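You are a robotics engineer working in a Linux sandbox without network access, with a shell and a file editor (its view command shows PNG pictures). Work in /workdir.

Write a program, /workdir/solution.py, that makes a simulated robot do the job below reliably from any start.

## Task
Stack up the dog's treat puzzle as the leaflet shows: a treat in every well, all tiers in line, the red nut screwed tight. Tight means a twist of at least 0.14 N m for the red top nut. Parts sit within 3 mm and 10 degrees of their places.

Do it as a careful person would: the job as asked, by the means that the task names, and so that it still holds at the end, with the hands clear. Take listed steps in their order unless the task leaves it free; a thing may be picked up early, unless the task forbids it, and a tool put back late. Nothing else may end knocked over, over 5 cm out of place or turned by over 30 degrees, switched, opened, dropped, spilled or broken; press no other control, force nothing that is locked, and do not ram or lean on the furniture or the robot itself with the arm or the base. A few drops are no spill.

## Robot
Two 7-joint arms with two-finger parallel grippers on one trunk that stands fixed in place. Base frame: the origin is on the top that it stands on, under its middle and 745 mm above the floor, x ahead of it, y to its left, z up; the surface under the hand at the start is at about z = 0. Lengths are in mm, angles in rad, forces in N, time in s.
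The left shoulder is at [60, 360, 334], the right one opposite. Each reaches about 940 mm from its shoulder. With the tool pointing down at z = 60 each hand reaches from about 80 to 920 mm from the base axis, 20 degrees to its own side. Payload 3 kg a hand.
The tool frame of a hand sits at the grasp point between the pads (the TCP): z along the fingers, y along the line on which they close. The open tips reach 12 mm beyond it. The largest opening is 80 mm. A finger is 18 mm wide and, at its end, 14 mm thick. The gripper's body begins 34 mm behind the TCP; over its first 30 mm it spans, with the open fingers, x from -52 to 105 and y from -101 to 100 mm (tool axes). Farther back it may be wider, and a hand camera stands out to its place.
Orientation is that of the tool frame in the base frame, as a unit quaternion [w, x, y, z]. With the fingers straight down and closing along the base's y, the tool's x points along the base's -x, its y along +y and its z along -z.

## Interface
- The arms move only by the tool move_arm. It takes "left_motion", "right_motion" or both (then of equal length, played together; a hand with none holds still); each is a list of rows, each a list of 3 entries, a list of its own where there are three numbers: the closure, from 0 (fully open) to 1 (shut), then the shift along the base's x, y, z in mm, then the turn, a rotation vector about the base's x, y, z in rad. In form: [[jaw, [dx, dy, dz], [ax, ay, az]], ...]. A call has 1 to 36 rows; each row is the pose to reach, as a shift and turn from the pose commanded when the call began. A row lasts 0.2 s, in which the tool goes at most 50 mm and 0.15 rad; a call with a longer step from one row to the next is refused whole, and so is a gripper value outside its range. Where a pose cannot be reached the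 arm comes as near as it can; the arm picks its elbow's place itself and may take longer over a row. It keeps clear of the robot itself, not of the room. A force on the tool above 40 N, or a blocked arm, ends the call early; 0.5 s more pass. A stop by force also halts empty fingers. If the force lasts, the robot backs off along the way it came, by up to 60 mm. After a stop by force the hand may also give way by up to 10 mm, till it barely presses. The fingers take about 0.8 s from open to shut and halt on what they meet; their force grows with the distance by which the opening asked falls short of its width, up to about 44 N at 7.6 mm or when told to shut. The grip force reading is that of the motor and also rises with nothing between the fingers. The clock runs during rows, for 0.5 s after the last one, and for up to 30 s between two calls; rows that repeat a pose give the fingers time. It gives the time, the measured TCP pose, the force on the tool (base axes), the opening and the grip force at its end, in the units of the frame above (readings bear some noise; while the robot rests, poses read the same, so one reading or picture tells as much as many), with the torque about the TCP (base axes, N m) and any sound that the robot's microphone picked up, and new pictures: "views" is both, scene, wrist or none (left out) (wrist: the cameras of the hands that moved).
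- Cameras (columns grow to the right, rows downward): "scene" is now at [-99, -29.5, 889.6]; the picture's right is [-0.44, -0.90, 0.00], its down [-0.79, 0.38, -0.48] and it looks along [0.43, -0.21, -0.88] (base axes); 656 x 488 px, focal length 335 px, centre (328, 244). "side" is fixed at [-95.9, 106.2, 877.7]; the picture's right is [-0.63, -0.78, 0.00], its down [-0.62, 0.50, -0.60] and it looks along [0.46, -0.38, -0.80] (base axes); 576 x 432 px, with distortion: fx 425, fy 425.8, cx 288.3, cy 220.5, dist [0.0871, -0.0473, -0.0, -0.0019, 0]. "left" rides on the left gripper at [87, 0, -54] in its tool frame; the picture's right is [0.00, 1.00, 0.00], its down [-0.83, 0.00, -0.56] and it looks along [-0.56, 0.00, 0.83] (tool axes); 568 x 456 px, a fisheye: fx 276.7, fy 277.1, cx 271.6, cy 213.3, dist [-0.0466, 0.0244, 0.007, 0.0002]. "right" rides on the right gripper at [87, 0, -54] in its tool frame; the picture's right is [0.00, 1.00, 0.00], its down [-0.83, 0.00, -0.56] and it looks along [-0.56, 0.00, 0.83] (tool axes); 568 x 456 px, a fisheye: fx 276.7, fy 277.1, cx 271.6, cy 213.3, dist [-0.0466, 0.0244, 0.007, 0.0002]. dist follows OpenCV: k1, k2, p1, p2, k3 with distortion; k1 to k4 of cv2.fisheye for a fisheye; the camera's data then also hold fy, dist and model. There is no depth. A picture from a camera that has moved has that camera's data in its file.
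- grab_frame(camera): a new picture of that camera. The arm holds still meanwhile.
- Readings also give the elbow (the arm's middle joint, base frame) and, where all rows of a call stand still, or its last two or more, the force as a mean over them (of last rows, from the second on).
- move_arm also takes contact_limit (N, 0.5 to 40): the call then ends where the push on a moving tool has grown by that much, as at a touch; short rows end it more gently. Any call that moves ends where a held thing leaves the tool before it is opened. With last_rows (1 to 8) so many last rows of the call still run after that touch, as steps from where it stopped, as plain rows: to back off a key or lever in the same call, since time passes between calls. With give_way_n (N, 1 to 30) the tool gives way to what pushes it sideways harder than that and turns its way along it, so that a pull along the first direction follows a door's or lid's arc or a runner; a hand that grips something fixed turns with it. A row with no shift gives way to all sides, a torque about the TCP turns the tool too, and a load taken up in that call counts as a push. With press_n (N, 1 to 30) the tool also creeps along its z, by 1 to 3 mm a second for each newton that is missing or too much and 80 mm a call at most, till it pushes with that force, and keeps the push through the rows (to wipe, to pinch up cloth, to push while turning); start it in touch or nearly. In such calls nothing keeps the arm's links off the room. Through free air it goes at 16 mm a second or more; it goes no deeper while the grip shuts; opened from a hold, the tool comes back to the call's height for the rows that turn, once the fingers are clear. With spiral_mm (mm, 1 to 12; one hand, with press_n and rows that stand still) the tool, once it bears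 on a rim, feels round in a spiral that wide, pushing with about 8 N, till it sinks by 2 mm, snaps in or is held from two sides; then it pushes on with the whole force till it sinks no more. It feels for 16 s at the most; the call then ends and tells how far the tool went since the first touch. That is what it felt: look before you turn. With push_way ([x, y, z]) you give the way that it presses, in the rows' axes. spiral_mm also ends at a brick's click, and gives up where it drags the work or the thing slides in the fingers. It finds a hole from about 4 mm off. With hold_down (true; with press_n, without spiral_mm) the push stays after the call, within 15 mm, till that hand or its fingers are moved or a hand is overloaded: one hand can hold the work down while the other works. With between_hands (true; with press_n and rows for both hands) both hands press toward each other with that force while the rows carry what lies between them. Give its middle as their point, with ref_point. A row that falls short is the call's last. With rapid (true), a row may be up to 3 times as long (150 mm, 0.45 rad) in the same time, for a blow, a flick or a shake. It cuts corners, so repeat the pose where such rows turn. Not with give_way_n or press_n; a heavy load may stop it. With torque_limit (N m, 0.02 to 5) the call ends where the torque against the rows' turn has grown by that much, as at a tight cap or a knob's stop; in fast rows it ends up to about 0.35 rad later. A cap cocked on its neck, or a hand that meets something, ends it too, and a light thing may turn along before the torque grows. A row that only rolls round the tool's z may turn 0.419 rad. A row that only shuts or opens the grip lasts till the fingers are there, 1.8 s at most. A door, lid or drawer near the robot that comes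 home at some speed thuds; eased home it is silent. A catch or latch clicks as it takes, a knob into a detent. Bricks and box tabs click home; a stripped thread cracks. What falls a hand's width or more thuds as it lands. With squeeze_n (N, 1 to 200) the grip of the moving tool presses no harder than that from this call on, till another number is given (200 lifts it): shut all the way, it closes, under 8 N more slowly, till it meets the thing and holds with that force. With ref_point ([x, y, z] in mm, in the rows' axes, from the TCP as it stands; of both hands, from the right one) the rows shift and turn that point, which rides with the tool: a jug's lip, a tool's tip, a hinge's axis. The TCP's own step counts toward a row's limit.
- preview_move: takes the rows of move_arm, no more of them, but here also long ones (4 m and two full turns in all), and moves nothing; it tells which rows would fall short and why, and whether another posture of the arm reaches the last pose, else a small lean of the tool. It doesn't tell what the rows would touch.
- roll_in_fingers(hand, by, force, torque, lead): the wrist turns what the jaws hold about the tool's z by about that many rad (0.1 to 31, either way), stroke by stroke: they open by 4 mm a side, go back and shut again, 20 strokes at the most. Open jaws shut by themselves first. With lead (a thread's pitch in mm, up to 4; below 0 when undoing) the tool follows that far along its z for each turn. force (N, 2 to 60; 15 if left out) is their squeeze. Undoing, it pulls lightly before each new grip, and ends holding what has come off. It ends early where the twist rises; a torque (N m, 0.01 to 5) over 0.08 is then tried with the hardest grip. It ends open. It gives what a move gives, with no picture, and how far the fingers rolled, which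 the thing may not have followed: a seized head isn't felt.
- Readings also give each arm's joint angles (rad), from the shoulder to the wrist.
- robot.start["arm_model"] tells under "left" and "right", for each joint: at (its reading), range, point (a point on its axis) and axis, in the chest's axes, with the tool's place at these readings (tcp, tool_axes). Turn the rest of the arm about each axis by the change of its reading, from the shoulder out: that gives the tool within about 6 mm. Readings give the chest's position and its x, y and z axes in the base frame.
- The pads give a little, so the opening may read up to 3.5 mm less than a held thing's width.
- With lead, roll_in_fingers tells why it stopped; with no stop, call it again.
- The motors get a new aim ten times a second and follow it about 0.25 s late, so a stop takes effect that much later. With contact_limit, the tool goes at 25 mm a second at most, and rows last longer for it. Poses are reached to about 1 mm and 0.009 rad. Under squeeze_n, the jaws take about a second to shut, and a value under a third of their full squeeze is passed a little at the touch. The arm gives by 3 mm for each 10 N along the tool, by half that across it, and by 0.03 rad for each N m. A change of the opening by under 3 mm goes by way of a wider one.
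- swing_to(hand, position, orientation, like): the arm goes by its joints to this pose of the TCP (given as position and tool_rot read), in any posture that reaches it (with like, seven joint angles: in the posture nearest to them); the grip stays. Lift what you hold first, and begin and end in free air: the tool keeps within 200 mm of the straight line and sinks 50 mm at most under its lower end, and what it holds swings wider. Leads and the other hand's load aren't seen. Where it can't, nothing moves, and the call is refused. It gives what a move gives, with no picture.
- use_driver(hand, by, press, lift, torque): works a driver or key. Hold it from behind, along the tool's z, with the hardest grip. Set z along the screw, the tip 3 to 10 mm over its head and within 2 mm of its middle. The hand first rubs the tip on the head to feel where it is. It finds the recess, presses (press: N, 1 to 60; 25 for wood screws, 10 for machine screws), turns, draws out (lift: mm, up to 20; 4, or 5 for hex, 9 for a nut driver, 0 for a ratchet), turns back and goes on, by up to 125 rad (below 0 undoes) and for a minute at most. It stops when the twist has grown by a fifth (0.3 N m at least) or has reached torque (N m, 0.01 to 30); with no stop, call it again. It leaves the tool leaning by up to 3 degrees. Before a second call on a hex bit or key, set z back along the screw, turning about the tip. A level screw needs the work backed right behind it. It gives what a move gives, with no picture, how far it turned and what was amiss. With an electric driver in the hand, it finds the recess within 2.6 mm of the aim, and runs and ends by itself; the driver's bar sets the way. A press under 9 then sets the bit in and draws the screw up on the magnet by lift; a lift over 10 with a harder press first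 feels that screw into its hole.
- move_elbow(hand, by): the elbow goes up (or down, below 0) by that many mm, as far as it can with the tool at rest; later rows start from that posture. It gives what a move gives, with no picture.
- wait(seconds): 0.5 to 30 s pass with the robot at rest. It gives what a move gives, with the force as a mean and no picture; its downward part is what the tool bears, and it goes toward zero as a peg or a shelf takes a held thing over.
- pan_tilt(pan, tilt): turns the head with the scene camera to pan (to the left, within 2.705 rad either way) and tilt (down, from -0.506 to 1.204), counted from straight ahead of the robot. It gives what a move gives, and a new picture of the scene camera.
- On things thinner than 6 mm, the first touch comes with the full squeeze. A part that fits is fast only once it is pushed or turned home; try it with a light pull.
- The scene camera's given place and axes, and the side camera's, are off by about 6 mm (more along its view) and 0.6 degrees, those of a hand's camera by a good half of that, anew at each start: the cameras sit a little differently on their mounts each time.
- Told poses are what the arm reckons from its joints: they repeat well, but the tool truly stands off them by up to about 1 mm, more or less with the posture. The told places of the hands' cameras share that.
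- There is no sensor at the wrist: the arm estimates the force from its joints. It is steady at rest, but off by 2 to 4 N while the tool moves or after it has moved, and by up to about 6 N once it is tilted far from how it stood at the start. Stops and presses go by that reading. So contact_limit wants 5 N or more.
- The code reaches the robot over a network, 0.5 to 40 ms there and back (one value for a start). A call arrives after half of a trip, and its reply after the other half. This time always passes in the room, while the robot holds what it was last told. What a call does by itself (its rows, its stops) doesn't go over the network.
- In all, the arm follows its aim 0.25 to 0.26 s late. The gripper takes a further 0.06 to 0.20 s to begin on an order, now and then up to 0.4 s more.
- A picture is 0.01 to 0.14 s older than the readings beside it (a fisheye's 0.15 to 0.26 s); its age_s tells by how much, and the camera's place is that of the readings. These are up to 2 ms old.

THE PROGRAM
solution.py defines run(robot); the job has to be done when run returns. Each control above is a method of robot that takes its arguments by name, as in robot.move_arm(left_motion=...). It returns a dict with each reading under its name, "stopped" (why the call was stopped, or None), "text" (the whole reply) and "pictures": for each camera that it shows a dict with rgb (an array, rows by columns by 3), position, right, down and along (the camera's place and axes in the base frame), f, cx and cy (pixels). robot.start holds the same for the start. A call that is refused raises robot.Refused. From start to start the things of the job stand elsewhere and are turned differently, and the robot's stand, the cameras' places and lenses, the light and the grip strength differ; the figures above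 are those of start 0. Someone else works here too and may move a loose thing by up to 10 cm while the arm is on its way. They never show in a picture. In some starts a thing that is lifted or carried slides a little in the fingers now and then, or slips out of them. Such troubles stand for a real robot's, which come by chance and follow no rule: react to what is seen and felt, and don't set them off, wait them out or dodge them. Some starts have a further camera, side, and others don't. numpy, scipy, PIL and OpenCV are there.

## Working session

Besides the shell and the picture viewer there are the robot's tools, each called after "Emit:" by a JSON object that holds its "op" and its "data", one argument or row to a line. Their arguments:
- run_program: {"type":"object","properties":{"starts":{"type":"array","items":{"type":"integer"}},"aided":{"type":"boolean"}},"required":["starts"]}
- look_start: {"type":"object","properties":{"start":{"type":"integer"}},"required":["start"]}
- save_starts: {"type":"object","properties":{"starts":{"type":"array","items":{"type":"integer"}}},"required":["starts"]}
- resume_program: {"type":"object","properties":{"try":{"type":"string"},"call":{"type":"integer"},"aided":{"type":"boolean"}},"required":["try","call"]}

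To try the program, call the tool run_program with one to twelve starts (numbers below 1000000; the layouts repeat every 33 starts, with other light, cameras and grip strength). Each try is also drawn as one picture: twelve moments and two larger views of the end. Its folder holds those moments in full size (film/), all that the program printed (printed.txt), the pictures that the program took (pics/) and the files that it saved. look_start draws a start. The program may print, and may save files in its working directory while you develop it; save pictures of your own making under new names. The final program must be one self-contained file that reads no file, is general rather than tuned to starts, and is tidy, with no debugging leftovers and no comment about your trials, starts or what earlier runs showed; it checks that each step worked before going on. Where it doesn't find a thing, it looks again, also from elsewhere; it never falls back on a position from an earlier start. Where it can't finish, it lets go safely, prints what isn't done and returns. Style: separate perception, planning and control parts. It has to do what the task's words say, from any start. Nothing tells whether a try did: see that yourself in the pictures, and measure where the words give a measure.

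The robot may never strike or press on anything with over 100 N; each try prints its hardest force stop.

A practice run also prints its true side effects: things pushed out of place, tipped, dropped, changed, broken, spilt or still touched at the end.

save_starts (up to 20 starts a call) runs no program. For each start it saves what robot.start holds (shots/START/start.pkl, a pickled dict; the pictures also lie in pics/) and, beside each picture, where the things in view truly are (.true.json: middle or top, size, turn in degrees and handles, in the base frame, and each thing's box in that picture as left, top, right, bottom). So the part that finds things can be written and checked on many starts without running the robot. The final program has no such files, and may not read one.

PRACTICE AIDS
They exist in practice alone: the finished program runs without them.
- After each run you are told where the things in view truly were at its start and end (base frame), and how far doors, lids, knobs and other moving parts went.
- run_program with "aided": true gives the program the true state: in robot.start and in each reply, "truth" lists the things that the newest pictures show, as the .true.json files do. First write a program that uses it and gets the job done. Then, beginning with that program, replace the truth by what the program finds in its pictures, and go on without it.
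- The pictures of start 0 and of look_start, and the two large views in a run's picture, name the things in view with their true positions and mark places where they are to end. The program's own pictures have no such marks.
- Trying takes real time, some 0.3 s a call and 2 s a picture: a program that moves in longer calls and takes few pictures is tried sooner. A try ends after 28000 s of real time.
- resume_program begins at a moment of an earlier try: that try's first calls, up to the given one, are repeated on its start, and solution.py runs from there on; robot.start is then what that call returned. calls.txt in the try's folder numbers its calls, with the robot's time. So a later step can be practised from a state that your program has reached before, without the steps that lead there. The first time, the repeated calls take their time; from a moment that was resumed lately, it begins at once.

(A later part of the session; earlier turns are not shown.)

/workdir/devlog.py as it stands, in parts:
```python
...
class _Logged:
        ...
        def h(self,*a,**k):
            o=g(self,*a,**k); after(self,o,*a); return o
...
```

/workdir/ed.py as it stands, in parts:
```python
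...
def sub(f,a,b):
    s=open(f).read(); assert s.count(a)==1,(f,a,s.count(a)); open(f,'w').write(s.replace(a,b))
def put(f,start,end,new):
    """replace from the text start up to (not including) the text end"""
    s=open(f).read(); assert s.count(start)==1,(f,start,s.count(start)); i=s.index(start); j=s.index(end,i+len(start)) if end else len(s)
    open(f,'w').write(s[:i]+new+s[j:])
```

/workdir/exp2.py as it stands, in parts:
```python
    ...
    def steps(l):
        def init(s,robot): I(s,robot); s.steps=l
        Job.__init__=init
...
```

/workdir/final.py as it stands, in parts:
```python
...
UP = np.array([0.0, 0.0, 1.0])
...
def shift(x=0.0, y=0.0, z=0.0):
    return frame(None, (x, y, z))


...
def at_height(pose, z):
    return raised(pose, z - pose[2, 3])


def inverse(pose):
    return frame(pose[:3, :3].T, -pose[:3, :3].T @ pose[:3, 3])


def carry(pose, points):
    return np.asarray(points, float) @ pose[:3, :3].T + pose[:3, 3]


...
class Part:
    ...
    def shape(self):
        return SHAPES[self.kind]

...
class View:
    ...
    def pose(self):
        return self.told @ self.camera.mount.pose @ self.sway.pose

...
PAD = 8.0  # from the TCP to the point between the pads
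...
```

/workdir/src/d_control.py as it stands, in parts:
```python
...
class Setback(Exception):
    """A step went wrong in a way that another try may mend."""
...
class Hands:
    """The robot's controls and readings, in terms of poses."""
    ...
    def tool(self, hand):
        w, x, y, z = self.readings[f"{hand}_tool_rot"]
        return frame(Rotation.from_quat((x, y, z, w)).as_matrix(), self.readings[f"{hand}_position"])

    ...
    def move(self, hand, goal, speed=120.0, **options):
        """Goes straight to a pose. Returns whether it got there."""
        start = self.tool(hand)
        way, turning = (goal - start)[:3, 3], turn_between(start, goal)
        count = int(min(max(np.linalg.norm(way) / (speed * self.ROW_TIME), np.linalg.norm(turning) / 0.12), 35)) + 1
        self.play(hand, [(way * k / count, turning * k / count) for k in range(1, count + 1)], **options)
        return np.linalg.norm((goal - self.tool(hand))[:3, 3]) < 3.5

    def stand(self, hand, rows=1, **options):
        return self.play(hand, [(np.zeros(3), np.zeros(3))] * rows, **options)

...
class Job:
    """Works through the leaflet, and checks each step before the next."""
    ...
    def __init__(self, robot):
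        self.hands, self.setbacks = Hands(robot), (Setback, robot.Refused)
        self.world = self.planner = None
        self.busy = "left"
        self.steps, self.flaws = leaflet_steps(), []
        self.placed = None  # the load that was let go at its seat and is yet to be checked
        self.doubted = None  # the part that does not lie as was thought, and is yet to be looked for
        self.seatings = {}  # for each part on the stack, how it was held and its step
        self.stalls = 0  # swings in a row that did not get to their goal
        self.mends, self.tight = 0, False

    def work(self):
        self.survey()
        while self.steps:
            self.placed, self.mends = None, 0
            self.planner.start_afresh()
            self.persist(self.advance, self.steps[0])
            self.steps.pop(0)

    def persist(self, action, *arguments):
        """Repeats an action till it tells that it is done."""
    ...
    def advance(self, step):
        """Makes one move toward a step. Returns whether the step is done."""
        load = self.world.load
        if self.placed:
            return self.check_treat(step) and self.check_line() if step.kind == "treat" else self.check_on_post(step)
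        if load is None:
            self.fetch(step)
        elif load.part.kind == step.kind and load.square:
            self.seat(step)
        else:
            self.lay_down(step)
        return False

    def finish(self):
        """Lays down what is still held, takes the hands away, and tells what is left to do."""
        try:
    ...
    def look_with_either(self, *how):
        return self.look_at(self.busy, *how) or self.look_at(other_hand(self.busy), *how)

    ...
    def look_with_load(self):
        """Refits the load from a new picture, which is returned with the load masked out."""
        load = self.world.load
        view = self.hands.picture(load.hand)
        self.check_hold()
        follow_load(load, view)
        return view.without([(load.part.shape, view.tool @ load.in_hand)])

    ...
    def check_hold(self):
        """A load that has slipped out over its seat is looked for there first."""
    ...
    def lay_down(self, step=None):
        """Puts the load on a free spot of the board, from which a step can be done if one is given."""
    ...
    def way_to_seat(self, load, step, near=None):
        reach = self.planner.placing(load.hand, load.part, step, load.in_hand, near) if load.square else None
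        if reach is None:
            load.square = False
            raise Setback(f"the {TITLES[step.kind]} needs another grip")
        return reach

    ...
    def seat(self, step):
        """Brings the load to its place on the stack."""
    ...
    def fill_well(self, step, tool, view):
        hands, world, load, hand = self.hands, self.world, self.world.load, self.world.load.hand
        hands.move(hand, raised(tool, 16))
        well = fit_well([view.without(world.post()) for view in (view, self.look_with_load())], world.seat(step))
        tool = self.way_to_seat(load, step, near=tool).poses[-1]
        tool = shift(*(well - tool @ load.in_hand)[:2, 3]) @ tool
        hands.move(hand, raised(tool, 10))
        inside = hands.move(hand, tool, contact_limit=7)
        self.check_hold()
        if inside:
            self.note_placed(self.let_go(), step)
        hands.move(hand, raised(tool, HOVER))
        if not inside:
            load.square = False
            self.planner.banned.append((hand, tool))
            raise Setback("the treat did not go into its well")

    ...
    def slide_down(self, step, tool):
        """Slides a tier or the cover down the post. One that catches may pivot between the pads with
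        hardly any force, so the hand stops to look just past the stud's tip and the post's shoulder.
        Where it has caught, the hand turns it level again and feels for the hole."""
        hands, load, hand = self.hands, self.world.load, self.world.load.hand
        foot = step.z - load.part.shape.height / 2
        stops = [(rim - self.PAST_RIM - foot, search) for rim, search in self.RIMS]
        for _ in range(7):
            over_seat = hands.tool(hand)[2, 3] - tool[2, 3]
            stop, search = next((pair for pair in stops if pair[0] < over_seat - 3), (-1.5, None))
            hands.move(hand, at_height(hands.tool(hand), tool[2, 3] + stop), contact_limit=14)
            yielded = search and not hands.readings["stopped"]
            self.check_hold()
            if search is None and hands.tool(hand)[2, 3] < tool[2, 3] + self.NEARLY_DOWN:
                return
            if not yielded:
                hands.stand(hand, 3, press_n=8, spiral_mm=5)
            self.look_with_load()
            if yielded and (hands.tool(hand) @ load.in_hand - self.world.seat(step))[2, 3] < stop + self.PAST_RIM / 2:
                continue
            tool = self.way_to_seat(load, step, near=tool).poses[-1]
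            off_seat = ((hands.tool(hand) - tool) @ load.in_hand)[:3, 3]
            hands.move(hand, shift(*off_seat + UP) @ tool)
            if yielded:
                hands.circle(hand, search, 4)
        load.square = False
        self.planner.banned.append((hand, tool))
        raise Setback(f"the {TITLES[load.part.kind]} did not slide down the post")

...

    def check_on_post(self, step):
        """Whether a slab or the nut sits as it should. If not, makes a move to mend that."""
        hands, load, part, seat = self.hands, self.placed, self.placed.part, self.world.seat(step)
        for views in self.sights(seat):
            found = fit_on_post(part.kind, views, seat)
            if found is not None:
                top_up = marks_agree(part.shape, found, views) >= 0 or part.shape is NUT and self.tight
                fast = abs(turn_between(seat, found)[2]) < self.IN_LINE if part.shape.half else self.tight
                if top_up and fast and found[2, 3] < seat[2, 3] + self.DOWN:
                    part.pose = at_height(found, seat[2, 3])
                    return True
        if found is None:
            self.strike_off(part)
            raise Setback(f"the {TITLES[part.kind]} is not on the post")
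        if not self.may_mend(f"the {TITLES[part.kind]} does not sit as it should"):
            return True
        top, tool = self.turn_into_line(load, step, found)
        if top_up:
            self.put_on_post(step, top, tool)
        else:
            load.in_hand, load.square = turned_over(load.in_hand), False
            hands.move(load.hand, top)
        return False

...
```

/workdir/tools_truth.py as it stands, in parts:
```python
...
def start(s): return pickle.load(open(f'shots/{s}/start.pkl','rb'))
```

```bash
cd /workdir; sed -e "s/stopped in row.*as much as was asked.*/STOP/" -e "s/('teal p', [^)]*), //" runs/053_start164/printed.txt | cut -c1-170
```

```text
--- trial (0, 0)
1 rows {} [ 320.1 -229.   168.6] pitch 27.1 [-0.5, 1.2, -1.9] None
1 rows {'contact_limit': 14} [ 319.9 -229.1  145.5] pitch 27.1 [-0.6, 1.3, -0.7] None
     [('orange', 357.0, -266.0, 139.0, -45.0, 1), ('puzzle', 357.0, -265.0, 74.0, -45.0, 0)]
1 rows {'contact_limit': 14} [ 319.5 -228.5  135.9] pitch 27.6 [-5.0, 5.9, 6.8] None
     [('orange', 357.0, -266.0, 133.0, -45.0, 5), ('puzzle', 357.0, -265.0, 74.0, -45.0, 0)]
1 rows {} [ 320.5 -228.3  136.9] pitch 21.5 [-2.5, 4.8, -1.3] None
31 rows {} [ 320.5 -228.5  134.1] pitch 21.6 [-0.8, 3.1, -2.6] None
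3 rows {'contact_limit': 14} [ 320.4 -229.    84.3] pitch 21.6 [-0.8, 1.8, 0.0] STOP
     [('orange', 357.0, -266.0, 77.0, -45.0, 0), ('puzzle', 357.0, -265.0, 74.0, -45.0, 0)]
seated at [ 354.9 -266.8   75.5]
9 rows {} [ 320.2 -229.3  167.3] pitch 21.6 [-1.0, -0.2, -2.9] None
     [('orange', 357.0, -266.0, 160.0, -45.0, 0), ('puzzle', 357.0, -265.0, 74.0, -45.0, 0)]
--- trial (1.5, 1.2)
1 rows {} [ 322.6 -228.2  169.2] pitch 21.6 [-1.2, 0.5, -2.9] None
1 rows {'contact_limit': 14} [ 322.5 -227.9  145.8] pitch 21.5 [-0.8, 0.8, -1.4] None
     [('orange', 359.0, -265.0, 139.0, -45.0, 0), ('puzzle', 357.0, -265.0, 74.0, -45.0, 0)]
1 rows {'contact_limit': 14} [ 321.5 -228.1  135.9] pitch 22.0 [-4.4, 4.0, 6.5] None
     [('orange', 358.0, -266.0, 134.0, -45.0, 6), ('puzzle', 357.0, -266.0, 74.0, -45.0, 0)]
1 rows {} [ 321.9 -228.9  139.6] pitch 15.8 [-5.5, 4.1, 1.6] None
31 rows {} [ 321.7 -228.5  134.2] pitch 15.4 [-5.4, 2.1, 0.5] None
3 rows {'contact_limit': 14} [ 321.5 -228.6   84.3] pitch 15.6 [-5.2, 3.4, 3.9] None
     [('orange', 358.0, -266.0, 77.0, -45.0, 0), ('puzzle', 358.0, -266.0, 74.0, -45.0, 0)]
seated at [ 355.5 -266.7   75.9]
9 rows {} [ 323.6 -228.4  165.3] pitch 15.7 [-0.5, 0.6, -2.7] None
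     [('orange', 360.0, -266.0, 158.0, -45.0, 1), ('puzzle', 358.0, -266.0, 74.0, -45.0, 0)]
--- trial (-1.5, 1.2)
1 rows {} [ 319.9 -228.3  168.2] pitch 15.1 [0.0, 1.3, -2.0] None
1 rows {'contact_limit': 14} [ 319.4 -227.8  145. ] pitch 15.1 [-1.1, 0.4, -1.0] None
     [('orange', 356.0, -265.0, 138.0, -45.0, 0), ('puzzle', 358.0, -266.0, 74.0, -45.0, 0)]
1 rows {'contact_limit': 14} [ 320.2 -228.6  130.8] pitch 15.2 [1.5, -1.5, -1.0] None
     [('orange', 357.0, -265.0, 124.0, -45.0, 1), ('puzzle', 358.0, -266.0, 74.0, -45.0, 0)]
3 rows {'contact_limit': 14} [ 320.2 -228.6   84.6] pitch 15.2 [0.6, -0.3, 1.0] STOP
     [('orange', 357.0, -265.0, 77.0, -44.0, 0), ('puzzle', 357.0, -266.0, 74.0, -45.0, 0)]
seated at [ 354.5 -266.    75.6]
9 rows {} [ 319.9 -227.9  167.1] pitch 15.1 [0.1, 0.6, -3.3] None
     [('orange', 357.0, -265.0, 160.0, -44.0, 0), ('puzzle', 357.0, -266.0, 74.0, -45.0, 0)]
--- trial (-1.2, -1.6)
1 rows {} [ 319.6 -230.7  168.3] pitch 15.3 [0.2, 0.5, -2.7] None
1 rows {'contact_limit': 14} [ 319.5 -230.6  145.3] pitch 15.3 [0.3, 0.0, -0.8] None
     [('orange', 356.0, -268.0, 138.0, -45.0, 1), ('puzzle', 357.0, -266.0, 74.0, -45.0, 0)]
1 rows {'contact_limit': 14} [ 319.8 -229.3  133.8] pitch 15.8 [-1.9, 5.8, 4.6] None
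     [('orange', 356.0, -266.0, 134.0, -45.0, 9), ('puzzle', 357.0, -266.0, 74.0, -45.0, 0)]
2 rows {} [ 320.6 -230.6  141. ] pitch 6.6 [1.2, 2.3, -0.3] None
31 rows {} [ 320.9 -229.7  135.9] pitch 6.6 [3.2, 2.1, -1.3] None
1 rows {'contact_limit': 14} [ 320.6 -229.7  131.8] pitch 6.6 [-0.5, 3.3, -0.2] None
     [('orange', 357.0, -266.0, 124.0, -45.0, 0), ('puzzle', 357.0, -266.0, 74.0, -45.0, 0)]
3 rows {'contact_limit': 14} [ 321.  -229.9   84.8] pitch 6.6 [1.5, 4.3, 1.8] STOP
     [('orange', 357.0, -266.0, 77.0, -45.0, 0), ('puzzle', 357.0, -266.0, 74.0, -45.0, 0)]
seated at [ 354.4 -267.    75.4]
9 rows {} [ 320.  -231.4  167.8] pitch 6.6 [-0.1, 0.4, -3.0] None
     [('orange', 356.0, -268.0, 160.0, -45.0, 0), ('puzzle', 357.0, -266.0, 74.0, -45.0, 0)]
--- trial (3.5, 0)
1 rows {} [ 324.3 -229.8  168.5] pitch 6.6 [-0.3, 0.9, -2.5] None
1 rows {'contact_limit': 14} [ 324.  -230.2  146.1] pitch 6.6 [-1.6, 2.4, -1.9] None
     [('orange', 360.0, -267.0, 139.0, -45.0, 1), ('puzzle', 357.0, -266.0, 74.0, -45.0, 0)]
1 rows {'contact_limit': 14} [ 322.5 -229.8  134. ] pitch 7.1 [-6.3, 6.9, 6.3] None
     [('orange', 358.0, -266.0, 136.0, -45.0, 11), ('puzzle', 357.0, -266.0, 74.0, -45.0, 0)]
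2 rows {} [ 324.7 -230.4  142.3] pitch -4.3 [-0.7, 0.4, -2.9] None
31 rows {} [ 323.  -231.   140.1] pitch -3.9 [-6.6, 2.4, 3.9] None
1 rows {'contact_limit': 14} [ 322.  -230.   131.1] pitch -3.9 [-8.8, 4.7, 5.1] None
     [('orange', 357.0, -265.0, 134.0, -45.0, 12), ('puzzle', 358.0, -266.0, 74.0, -45.0, 0)]
2 rows {} [ 324.6 -231.6  141.1] pitch -15.3 [-1.3, 0.1, -0.8] None
31 rows {} [ 323.3 -231.7  136.6] pitch -15.6 [-2.5, -0.4, -1.7] None
1 rows {'contact_limit': 14} [ 323.3 -231.8  130.5] pitch -15.6 [-2.4, -0.7, -0.1] None
     [('orange', 358.0, -266.0, 123.0, -44.0, 1), ('puzzle', 358.0, -266.0, 74.0, -45.0, 0)]
3 rows {'contact_limit': 14} [ 323.6 -232.    85.1] pitch -15.9 [-3.5, 2.3, 2.1] STOP
     [('orange', 359.0, -266.0, 78.0, -44.0, 1), ('puzzle', 358.0, -266.0, 74.0, -45.0, 0)]
seated at [ 360.8 -271.5   76.9]
9 rows {} [ 324.7 -231.7  167.3] pitch -15.5 [-1.2, 0.5, -3.5] None
     [('orange', 360.0, -266.0, 160.0, -44.0, 1), ('puzzle', 358.0, -266.0, 74.0, -45.0, 0)]
```

```bash
cd /workdir && cat > e3.py <<'EOF'
from ed import *
put(D,'        foot = step.z - load.part.shape.height / 2\n        stops =','            tool = self.way_to_seat(load, step, near=tool).poses[-1]\n            off_seat',
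'''        foot, over_seat = step.z - load.part.shape.height / 2, np.inf
        self.stirred = True
        for _ in range(7):
            ahead = [(rim - foot - self.PAST_RIM, search) for rim, search in self.RIMS
                     if over_seat > rim - foot - self.PAST_RIM / 2]
            stop, search = ahead[0] if ahead else (-1.5, None)
            hands.move(hand, at_height(hands.tool(hand), tool[2, 3] + stop), contact_limit=14)
            unresisted = ahead and not hands.readings["stopped"]
            self.check_hold()
            if not ahead and hands.tool(hand)[2, 3] < tool[2, 3] + self.NEARLY_DOWN:
                return
            if not unresisted:
                hands.stand(hand, 3, press_n=8, spiral_mm=5)
            self.look_with_load()
            over_seat = (hands.tool(hand) @ load.in_hand - self.world.seat(step))[2, 3]
            if unresisted and over_seat <= stop + self.PAST_RIM / 2:
                continue
''')
sub(D,'''            if yielded:
''','''            if unresisted:
''')
sub(D,'''        self.mends, self.tight = 0, False
''','''        self.stirred = False  # whether the slab of this step has been down on the post, over the treats
        self.mends, self.tight = 0, False
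''')
sub(D,'''            self.placed, self.mends = None, 0
''','''            self.placed, self.mends, self.stirred = None, 0, False
''')
sub(D,'''            self.lay_down(step)
        return False
''','''            self.lay_down(step)
            if self.stirred and self.world.load is None:
                self.check_treats_under(step)
        return False
''')
sub(D,'''    def check_on_post(self, step):''','''    def check_treats_under(self, slab_step):
        """Goes through the steps of the two treats again that a slab may have stirred."""
        self.stirred = False
        for part, (load, step) in list(self.seatings.items()):
            if step.kind == "treat" and slab_step.z - step.z < 25 and part.seated and part in self.world.parts:
                self.steps.insert(0, step)
                self.look_with_either(part.pose[:3, 3], 170, [], (0, 17))
                self.placed = load
                self.persist(self.advance, step)
                self.steps.pop(0)
        self.placed = None

    def check_on_post(self, step):''')
EOF
python3 e3.py; sed -n '/def slide_down/,/def screw_on/p' src/d_control.py; awk 'length>120' src/*.py
cat > exp11.py <<'EOF'

def _EXP(r):
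    I=Job.__init__
    def init(s,robot): I(s,robot); s.steps=s.steps[:3]
    Job.__init__=init
    SD=Job.slide_down; N=[0]
    seed=int(abs(r.start['left_position'][0]*1000+r.start['right_position'][1]*77))
    a=np.random.default_rng(seed).uniform(0,6.28)
    CI=Hands.circle
    def circ(h,hand,radius,sink): print('   circle',radius); CI(h,hand,radius,sink)
    Hands.circle=circ
    def slide(s,step,tool):
        N[0]+=1; load=s.world.load; h=s.hands
        print('   slide',N[0],len(r.log),load.hand,'offset',carry(inverse(load.in_hand),PAD*UP).round(0))
        if N[0]==1:
            s.stirred=True; load.square=False
            raise Setback('forced')
        if N[0]==2: h.move(load.hand,shift(2.4*np.cos(a),2.4*np.sin(a))@h.tool(load.hand))
        try: SD(s,step,tool)
        finally: print('   ended',len(r.log),[n[0] if n!='move_arm' else 'S' if 'spiral_mm' in k else 'm' for n,k,o in r.log[-22:]].count('S'),'spirals')
    Job.slide_down=slide
EOF
EXP=exp11.py ./build.sh
```

```text
    def slide_down(self, step, tool):
        """Slides a tier or the cover down the post. One that catches may pivot between the pads with
        hardly any force, so the hand stops to look just past the stud's tip and the post's shoulder.
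        Where it has caught, the hand turns it level again and feels for the hole."""
        hands, load, hand = self.hands, self.world.load, self.world.load.hand
        foot, over_seat = step.z - load.part.shape.height / 2, np.inf
        self.stirred = True
        for _ in range(7):
            ahead = [(rim - foot - self.PAST_RIM, search) for rim, search in self.RIMS
                     if over_seat > rim - foot - self.PAST_RIM / 2]
            stop, search = ahead[0] if ahead else (-1.5, None)
            hands.move(hand, at_height(hands.tool(hand), tool[2, 3] + stop), contact_limit=14)
            unresisted = ahead and not hands.readings["stopped"]
            self.check_hold()
            if not ahead and hands.tool(hand)[2, 3] < tool[2, 3] + self.NEARLY_DOWN:
                return
            if not unresisted:
                hands.stand(hand, 3, press_n=8, spiral_mm=5)
            self.look_with_load()
            over_seat = (hands.tool(hand) @ load.in_hand - self.world.seat(step))[2, 3]
            if unresisted and over_seat <= stop + self.PAST_RIM / 2:
                continue
            tool = self.way_to_seat(load, step, near=tool).poses[-1]
            off_seat = ((hands.tool(hand) - tool) @ load.in_hand)[:3, 3]
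            hands.move(hand, shift(*off_seat + UP) @ tool)
            if unresisted:
                hands.circle(hand, search, 4)
        load.square = False
        self.planner.banned.append((hand, tool))
        raise Setback(f"the {TITLES[load.part.kind]} did not slide down the post")

    def screw_on(self, hand, tool):
```

Emit:
{"op": "run_program", "data": {
  "starts": [140,142,159,160,162,164,165,166],
  "aided": true
}}

```text
start 140: the program ran to its end; ended at 216 s after 150 calls; force stops 0; side effects: none; picture: runs/054_start140/film.png
truly, at the start (base frame, mm): teal puzzle tier middle [617.0, -423.0, 21.0], turned -39.0 degrees; orange puzzle tier middle [197.0, 9.0, 21.0], turned -27.0 degrees; purple puzzle tier middle [207.0, -325.0, 11.0], turned 123.0 degrees; yellow puzzle cover middle [699.0, -357.0, 17.0], turned -55.0 degrees; round dog treat middle [495.0, -243.0, 18.0], turned -162.0 degrees; round dog treat middle [467.0, -527.0, 12.0], turned -151.0 degrees; round dog treat middle [445.0, -99.0, 18.0], turned 40.0 degrees; round dog treat middle [480.0, -361.0, 18.0], turned -161.0 degrees; round dog treat middle [418.0, -128.0, 18.0], turned 119.0 degrees; round dog treat middle [504.0, -310.0, 18.0], turned 77.0 degrees; round dog treat middle [465.0, -169.0, 18.0], turned 180.0 degrees; round dog treat middle [443.0, -225.0, 18.0], turned 85.0 degrees; red top nut middle [317.0, -86.0, 21.0], turned 68.0 degrees; puzzle leaflet middle [643.0, -65.0, 133.0], turned -45.0 degrees; puzzle base middle [357.0, -265.0, 74.0], turned -45.0 degrees; white toy board middle [400.0, -223.0, 5.0], turned -45.0 degrees
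truly, at the end (base frame, mm): teal puzzle tier middle [356.0, -265.0, 55.0], turned -45.0 degrees; orange puzzle tier middle [197.0, 9.0, 21.0], turned -27.0 degrees; purple puzzle tier middle [207.0, -325.0, 11.0], turned 123.0 degrees; yellow puzzle cover middle [699.0, -357.0, 17.0], turned -55.0 degrees; round dog treat middle [495.0, -243.0, 18.0], turned -162.0 degrees; round dog treat middle [467.0, -527.0, 12.0], turned -151.0 degrees; round dog treat middle [445.0, -99.0, 18.0], turned 40.0 degrees; round dog treat middle [319.0, -227.0, 34.0], turned -165.0 degrees; round dog treat middle [418.0, -128.0, 18.0], turned 119.0 degrees; round dog treat middle [503.0, -310.0, 18.0], turned 77.0 degrees; round dog treat middle [465.0, -169.0, 18.0], turned 180.0 degrees; round dog treat middle [393.0, -303.0, 34.0], turned 52.0 degrees; red top nut middle [317.0, -86.0, 21.0], turned 68.0 degrees
   slide 1 99 right offset [-29.  -0.  -2.]
Trying again: forced
   slide 2 136 right offset [-27.  -0.  -2.]
   ended 146 1 spirals
The puzzle is stacked and its nut is tight.
S13 0.7. 0.7. 0.7. 0.7. 1.0.
MB 238 real 580 s; cpu 34 calls 151

start 142: the program ran to its end; ended at 288 s after 194 calls; force stops 0; side effects: none; picture: runs/054_start142/film.png
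truly, at the start (base frame, mm): teal puzzle tier middle [678.0, -406.0, 17.0], turned 43.0 degrees; orange puzzle tier middle [516.0, -165.0, 21.0], turned 133.0 degrees; purple puzzle tier middle [221.0, -41.0, 21.0], turned -156.0 degrees; yellow puzzle cover middle [552.0, -304.0, 17.0], turned -135.0 degrees; round dog treat middle [184.0, -308.0, 8.0], turned -149.0 degrees; round dog treat middle [591.0, -489.0, 8.0], turned 178.0 degrees; round dog treat middle [357.0, -138.0, 18.0], turned -146.0 degrees; round dog treat middle [644.0, -308.0, 18.0], turned -131.0 degrees; round dog treat middle [337.0, -426.0, 8.0], turned -8.0 degrees; round dog treat middle [413.0, -443.0, 18.0], turned -170.0 degrees; round dog treat middle [126.0, -243.0, 8.0], turned 18.0 degrees; round dog treat middle [424.0, -495.0, 8.0], turned 52.0 degrees; red top nut middle [609.0, -356.0, 21.0], turned 48.0 degrees; puzzle leaflet middle [629.0, -64.0, 133.0], turned -46.0 degrees; puzzle base middle [357.0, -265.0, 74.0], turned -45.0 degrees; white toy board middle [400.0, -223.0, 5.0], turned -45.0 degrees
truly, at the end (base frame, mm): teal puzzle tier middle [357.0, -265.0, 55.0], turned 136.0 degrees; orange puzzle tier middle [516.0, -165.0, 21.0], turned 133.0 degrees; purple puzzle tier middle [221.0, -41.0, 21.0], turned -156.0 degrees; yellow puzzle cover middle [552.0, -304.0, 17.0], turned -135.0 degrees; round dog treat middle [184.0, -308.0, 8.0], turned -149.0 degrees; round dog treat middle [591.0, -489.0, 8.0], turned 178.0 degrees; round dog treat middle [395.0, -303.0, 34.0], turned 21.0 degrees; round dog treat middle [319.0, -227.0, 34.0], turned 133.0 degrees; round dog treat middle [337.0, -426.0, 8.0], turned -8.0 degrees; round dog treat middle [413.0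, -443.0, 18.0], turned -170.0 degrees; round dog treat middle [126.0, -243.0, 8.0], turned 18.0 degrees; round dog treat middle [424.0, -495.0, 8.0], turned 52.0 degrees; red top nut middle [609.0, -356.0, 21.0], turned 48.0 degrees
   slide 1 144 right offset [-27.  -1.  -1.]
Trying again: forced
   slide 2 182 right offset [-27.  -1.  -3.]
   ended 190 0 spirals
The puzzle is stacked and its nut is tight.
S13 0.7. p 0.7. p r 0.7. 0.7. 0.0.
MB 265 real 698 s; cpu 47 calls 195

start 159: the program ran to its end; ended at 267 s after 181 calls; force stops 1, the hardest at 40 N; side effects: none; picture: runs/054_start159/film.png
truly, at the start (base frame, mm): teal puzzle tier middle [636.0, -405.0, 21.0], turned -44.0 degrees; orange puzzle tier middle [346.0, 33.0, 21.0], turned -137.0 degrees; purple puzzle tier middle [188.0, 22.0, 18.0], turned -144.0 degrees; yellow puzzle cover middle [493.0, -548.0, 16.0], turned -136.0 degrees; round dog treat middle [558.0, -207.0, 18.0], turned -54.0 degrees; round dog treat middle [284.0, -318.0, 18.0], turned 89.0 degrees; round dog treat middle [257.0, -383.0, 8.0], turned 42.0 degrees; round dog treat middle [636.0, -324.0, 18.0], turned 40.0 degrees; round dog treat middle [344.0, -384.0, 18.0], turned -122.0 degrees; round dog treat middle [424.0, -105.0, 18.0], turned -171.0 degrees; round dog treat middle [120.0, -84.0, 18.0], turned -88.0 degrees; round dog treat middle [527.0, -237.0, 18.0], turned -133.0 degrees; red top nut middle [482.0, -176.0, 21.0], turned 65.0 degrees; puzzle leaflet middle [629.0, -64.0, 133.0], turned -45.0 degrees; puzzle base middle [357.0, -265.0, 74.0], turned -45.0 degrees; white toy board middle [400.0, -223.0, 5.0], turned -45.0 degrees
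truly, at the end (base frame, mm): teal puzzle tier middle [357.0, -264.0, 55.0], turned -45.0 degrees; orange puzzle tier middle [346.0, 33.0, 21.0], turned -137.0 degrees; purple puzzle tier middle [187.0, 22.0, 18.0], turned -144.0 degrees; yellow puzzle cover middle [493.0, -548.0, 16.0], turned -136.0 degrees; round dog treat middle [558.0, -207.0, 18.0], turned -54.0 degrees; round dog treat middle [395.0, -303.0, 34.0], turned 28.0 degrees; round dog treat middle [257.0, -383.0, 8.0], turned 42.0 degrees; round dog treat middle [636.0, -324.0, 18.0], turned 40.0 degrees; round dog treat middle [318.0, -227.0, 34.0], turned -48.0 degrees; round dog treat middle [424.0, -105.0, 18.0], turned -171.0 degrees; round dog treat middle [119.0, -84.0, 18.0], turned -88.0 degrees; round dog treat middle [527.0, -237.0, 18.0], turned -133.0 degrees; red top nut middle [482.0, -176.0, 21.0], turned 65.0 degrees
   slide 1 99 right offset [-29.   0.  -2.]
Trying again: forced
   slide 2 140 right offset [-28.   0.  -3.]
   !149 move_arm stopped in row 1 (right hand): the force on the tool passed its limit at 40 N (the readings are from after the
   ended 150 1 spirals
   slide 3 170 right offset [-28.   0.  -3.]
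   ended 177 0 spirals
The puzzle is stacked and its nut is tight.
S13 0.7. 0.7. 0.7. 0.7. MEND 1.0.
MB 237 real 681 s; cpu 37 calls 182

start 160: the program ran to its end; ended at 253 s after 178 calls; force stops 0; side effects: none; picture: runs/054_start160/film.png
truly, at the start (base frame, mm): teal puzzle tier middle [408.0, -522.0, 11.0], turned -55.0 degrees; orange puzzle tier middle [318.0, -71.0, 21.0], turned -135.0 degrees; purple puzzle tier middle [230.0, 11.0, 21.0], turned 38.0 degrees; yellow puzzle cover middle [552.0, -304.0, 17.0], turned -135.0 degrees; round dog treat middle [106.0, -58.0, 12.0], turned 47.0 degrees; round dog treat middle [597.0, -509.0, 8.0], turned 22.0 degrees; round dog treat middle [248.0, -325.0, 8.0], turned -134.0 degrees; round dog treat middle [213.0, -281.0, 8.0], turned 89.0 degrees; round dog treat middle [81.0, -209.0, 8.0], turned 65.0 degrees; round dog treat middle [523.0, -511.0, 18.0], turned -24.0 degrees; round dog treat middle [289.0, -348.0, 8.0], turned 48.0 degrees; round dog treat middle [546.0, -168.0, 18.0], turned -153.0 degrees; red top nut middle [389.0, -158.0, 21.0], turned 178.0 degrees; puzzle leaflet middle [650.0, -77.0, 133.0], turned -44.0 degrees; white toy board middle [400.0, -223.0, 5.0], turned -45.0 degrees; puzzle base middle [357.0, -265.0, 74.0], turned -45.0 degrees
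truly, at the end (base frame, mm): teal puzzle tier middle [358.0, -265.0, 55.0], turned -45.0 degrees; orange puzzle tier middle [318.0, -71.0, 21.0], turned -135.0 degrees; purple puzzle tier middle [230.0, 11.0, 21.0], turned 38.0 degrees; yellow puzzle cover middle [552.0, -304.0, 17.0], turned -135.0 degrees; round dog treat middle [106.0, -58.0, 12.0], turned 47.0 degrees; round dog treat middle [597.0, -509.0, 8.0], turned 22.0 degrees; round dog treat middle [320.0, -228.0, 34.0], turned -156.0 degrees; round dog treat middle [394.0, -302.0, 34.0], turned 44.0 degrees; round dog treat middle [81.0, -209.0, 8.0], turned 65.0 degrees; round dog treat middle [523.0, -511.0, 18.0], turned -24.0 degrees; round dog treat middle [289.0, -348.0, 8.0], turned 48.0 degrees; round dog treat middle [546.0, -168.0, 18.0], turned -153.0 degrees; red top nut middle [389.0, -158.0, 21.0], turned 178.0 degrees
   !98 swing_to stopped (right hand): the held thing left the tool; the commanded pose is now the measured one
Trying again: the teal tier is not between the fingers
   slide 1 127 right offset [-28.  -0.  -1.]
Trying again: forced
   slide 2 164 right offset [-27.  -1.  -2.]
   ended 174 1 spirals
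The puzzle is stacked and its nut is tight.
S13 0.7. 0.7. 0.7. 0.7. 1.0.
MB 260 real 676 s; cpu 35 calls 179

start 162: the program ran to its end; ended at 227 s after 154 calls; force stops 0; side effects: none; picture: runs/054_start162/film.png
truly, at the start (base frame, mm): teal puzzle tier middle [529.0, -488.0, 21.0], turned -119.0 degrees; orange puzzle tier middle [318.0, -71.0, 21.0], turned -135.0 degrees; purple puzzle tier middle [217.0, 41.0, 20.0], turned 146.0 degrees; yellow puzzle cover middle [541.0, -242.0, 17.0], turned 103.0 degrees; round dog treat middle [224.0, -146.0, 18.0], turned -21.0 degrees; round dog treat middle [230.0, -204.0, 18.0], turned 54.0 degrees; round dog treat middle [245.0, -365.0, 8.0], turned -120.0 degrees; round dog treat middle [432.0, -429.0, 18.0], turned -173.0 degrees; round dog treat middle [383.0, -102.0, 18.0], turned 172.0 degrees; round dog treat middle [200.0, -293.0, 8.0], turned -178.0 degrees; round dog treat middle [188.0, -48.0, 18.0], turned 71.0 degrees; round dog treat middle [412.0, -483.0, 8.0], turned -51.0 degrees; red top nut middle [407.0, -160.0, 21.0], turned -5.0 degrees; puzzle base middle [357.0, -265.0, 74.0], turned -45.0 degrees; puzzle leaflet middle [640.0, -72.0, 133.0], turned -47.0 degrees; white toy board middle [400.0, -223.0, 5.0], turned -45.0 degrees
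truly, at the end (base frame, mm): teal puzzle tier middle [357.0, -264.0, 55.0], turned 135.0 degrees; orange puzzle tier middle [318.0, -71.0, 21.0], turned -135.0 degrees; purple puzzle tier middle [217.0, 41.0, 20.0], turned 146.0 degrees; yellow puzzle cover middle [541.0, -242.0, 17.0], turned 103.0 degrees; round dog treat middle [224.0, -146.0, 18.0], turned -21.0 degrees; round dog treat middle [395.0, -302.0, 34.0], turned -127.0 degrees; round dog treat middle [245.0, -365.0, 8.0], turned -120.0 degrees; round dog treat middle [432.0, -429.0, 18.0], turned -173.0 degrees; round dog treat middle [321.0, -228.0, 34.0], turned -128.0 degrees; round dog treat middle [200.0, -293.0, 8.0], turned -178.0 degrees; round dog treat middle [188.0, -48.0, 18.0], turned 71.0 degrees; round dog treat middle [412.0, -483.0, 8.0], turned -51.0 degrees; red top nut middle [407.0, -160.0, 21.0], turned -5.0 degrees
   slide 1 102 right offset [28.  0. -2.]
Trying again: forced
   slide 2 142 right offset [28.  1. -1.]
   ended 150 0 spirals
The puzzle is stacked and its nut is tight.
S13 0.7. 1.6. 0.7. 1.6. 1.0.
MB 237 real 625 s; cpu 29 calls 155

start 164: the program ran to its end; ended at 364 s after 251 calls; force stops 0; side effects: none; picture: runs/054_start164/film.png
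truly, at the start (base frame, mm): teal puzzle tier middle [661.0, -385.0, 21.0], turned 122.0 degrees; orange puzzle tier middle [212.0, -339.0, 16.0], turned -136.0 degrees; purple puzzle tier middle [203.0, -80.0, 21.0], turned 29.0 degrees; yellow puzzle cover middle [552.0, -304.0, 17.0], turned -135.0 degrees; round dog treat middle [456.0, -153.0, 18.0], turned 112.0 degrees; round dog treat middle [466.0, -548.0, 8.0], turned 149.0 degrees; round dog treat middle [478.0, -194.0, 18.0], turned -52.0 degrees; round dog treat middle [540.0, -533.0, 13.0], turned -90.0 degrees; round dog treat middle [141.0, -224.0, 8.0], turned -28.0 degrees; round dog treat middle [621.0, -491.0, 8.0], turned 165.0 degrees; round dog treat middle [359.0, -16.0, 18.0], turned -151.0 degrees; round dog treat middle [403.0, -472.0, 12.0], turned -39.0 degrees; red top nut middle [424.0, -67.0, 21.0], turned 103.0 degrees; puzzle base middle [357.0, -265.0, 74.0], turned -45.0 degrees; puzzle leaflet middle [629.0, -64.0, 133.0], turned -45.0 degrees; white toy board middle [400.0, -223.0, 5.0], turned -45.0 degrees
truly, at the end (base frame, mm): teal puzzle tier middle [356.0, -265.0, 55.0], turned 135.0 degrees; orange puzzle tier middle [212.0, -339.0, 16.0], turned -136.0 degrees; purple puzzle tier middle [203.0, -80.0, 21.0], turned 29.0 degrees; yellow puzzle cover middle [552.0, -304.0, 17.0], turned -135.0 degrees; round dog treat middle [456.0, -153.0, 18.0], turned 112.0 degrees; round dog treat middle [466.0, -548.0, 8.0], turned 149.0 degrees; round dog treat middle [478.0, -194.0, 18.0], turned -52.0 degrees; round dog treat middle [540.0, -533.0, 13.0], turned -90.0 degrees; round dog treat middle [141.0, -224.0, 8.0], turned -28.0 degrees; round dog treat middle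 [393.0, -303.0, 34.0], turned -119.0 degrees; round dog treat middle [319.0, -228.0, 34.0], turned 80.0 degrees; round dog treat middle [403.0, -472.0, 12.0], turned -39.0 degrees; red top nut middle [424.0, -67.0, 21.0], turned 103.0 degrees
   !86 swing_to stopped (left hand): the held thing left the tool; the commanded pose is now the measured one
Trying again: the treat is not between the fingers
Trying again: the treat is not in its well
   slide 1 202 right offset [-28.  -0.  -2.]
Trying again: forced
   slide 2 239 right offset [-27.  -0.  -2.]
   ended 247 0 spirals
The puzzle is stacked and its nut is tight.
S13 MEND 1.6. r 0.7. 1.6. 0.7. 1.0.
MB 237 real 878 s; cpu 42 calls 252

start 165: the program ran to its end; ended at 230 s after 153 calls; force stops 0; side effects: none; picture: runs/054_start165/film.png
truly, at the start (base frame, mm): teal puzzle tier middle [665.0, -424.0, 19.0], turned -49.0 degrees; orange puzzle tier middle [318.0, -71.0, 21.0], turned -135.0 degrees; purple puzzle tier middle [255.0, -7.0, 21.0], turned -135.0 degrees; yellow puzzle cover middle [544.0, -247.0, 17.0], turned 130.0 degrees; round dog treat middle [109.0, -231.0, 8.0], turned 94.0 degrees; round dog treat middle [204.0, -180.0, 18.0], turned -38.0 degrees; round dog treat middle [329.0, -431.0, 8.0], turned -3.0 degrees; round dog treat middle [549.0, -537.0, 8.0], turned -50.0 degrees; round dog treat middle [98.0, -62.0, 8.0], turned -103.0 degrees; round dog treat middle [520.0, -353.0, 18.0], turned -95.0 degrees; round dog treat middle [203.0, 71.0, 8.0], turned -165.0 degrees; round dog treat middle [386.0, -509.0, 8.0], turned 159.0 degrees; red top nut middle [417.0, -137.0, 21.0], turned -88.0 degrees; puzzle leaflet middle [639.0, -68.0, 133.0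], turned -45.0 degrees; puzzle base middle [357.0, -265.0, 74.0], turned -45.0 degrees; white toy board middle [400.0, -223.0, 5.0], turned -45.0 degrees
truly, at the end (base frame, mm): teal puzzle tier middle [357.0, -265.0, 55.0], turned 135.0 degrees; orange puzzle tier middle [318.0, -71.0, 21.0], turned -135.0 degrees; purple puzzle tier middle [255.0, -7.0, 21.0], turned -135.0 degrees; yellow puzzle cover middle [544.0, -247.0, 17.0], turned 130.0 degrees; round dog treat middle [109.0, -231.0, 8.0], turned 94.0 degrees; round dog treat middle [204.0, -180.0, 18.0], turned -38.0 degrees; round dog treat middle [329.0, -431.0, 8.0], turned -3.0 degrees; round dog treat middle [549.0, -537.0, 8.0], turned -50.0 degrees; round dog treat middle [98.0, -62.0, 8.0], turned -103.0 degrees; round dog treat middle [395.0, -302.0, 34.0], turned 85.0 degrees; round dog treat middle [320.0, -228.0, 34.0], turned 76.0 degrees; round dog treat middle [386.0, -509.0, 8.0], turned 159.0 degrees; red top nut middle [417.0, -137.0, 21.0], turned -88.0 degrees
   slide 1 96 right offset [29.  0. -2.]
Trying again: forced
   slide 2 136 right offset [28.  0. -2.]
   ended 149 1 spirals
The puzzle is stacked and its nut is tight.
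S13 0.7. 0.7. 0.7. 0.7. 0.0.
MB 237 real 648 s; cpu 32 calls 154

start 166: the program ran to its end; ended at 248 s after 155 calls; force stops 0; side effects: none; picture: runs/054_start166/film.png
truly, at the start (base frame, mm): teal puzzle tier middle [663.0, -447.0, 16.0], turned 63.0 degrees; orange puzzle tier middle [269.0, 38.0, 21.0], turned -57.0 degrees; purple puzzle tier middle [151.0, 25.0, 17.0], turned -43.0 degrees; yellow puzzle cover middle [522.0, -352.0, 17.0], turned 47.0 degrees; round dog treat middle [480.0, -264.0, 18.0], turned 22.0 degrees; round dog treat middle [371.0, -129.0, 18.0], turned -120.0 degrees; round dog treat middle [185.0, -272.0, 8.0], turned -134.0 degrees; round dog treat middle [663.0, -327.0, 18.0], turned -25.0 degrees; round dog treat middle [99.0, -214.0, 8.0], turned -37.0 degrees; round dog treat middle [499.0, -217.0, 18.0], turned -54.0 degrees; round dog treat middle [474.0, -93.0, 18.0], turned 172.0 degrees; round dog treat middle [511.0, -156.0, 18.0], turned 143.0 degrees; red top nut middle [403.0, -460.0, 18.0], turned 133.0 degrees; puzzle leaflet middle [661.0, -90.0, 133.0], turned -46.0 degrees; white toy board middle [400.0, -223.0, 5.0], turned -45.0 degrees; puzzle base middle [357.0, -265.0, 74.0], turned -45.0 degrees
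truly, at the end (base frame, mm): teal puzzle tier middle [358.0, -266.0, 55.0], turned 135.0 degrees; orange puzzle tier middle [269.0, 38.0, 21.0], turned -57.0 degrees; purple puzzle tier middle [151.0, 25.0, 17.0], turned -43.0 degrees; yellow puzzle cover middle [522.0, -352.0, 17.0], turned 47.0 degrees; round dog treat middle [395.0, -302.0, 34.0], turned -83.0 degrees; round dog treat middle [321.0, -228.0, 34.0], turned 58.0 degrees; round dog treat middle [185.0, -272.0, 8.0], turned -134.0 degrees; round dog treat middle [663.0, -327.0, 18.0], turned -25.0 degrees; round dog treat middle [99.0, -214.0, 8.0], turned -37.0 degrees; round dog treat middle [499.0, -217.0, 18.0], turned -54.0 degrees; round dog treat middle [474.0, -93.0, 18.0], turned 172.0 degrees; round dog treat middle [511.0, -156.0, 18.0], turned 143.0 degrees; red top nut middle [403.0, -460.0, 18.0], turned 133.0 degrees
   slide 1 97 right offset [28. -1. -2.]
Trying again: forced
   slide 2 139 left offset [30.  0. -2.]
   ended 151 2 spirals
The puzzle is stacked and its nut is tight.
S13 0.7. 0.7. 0.7. 0.7. 1.4.
MB 235 real 633 s; cpu 38 calls 156
```

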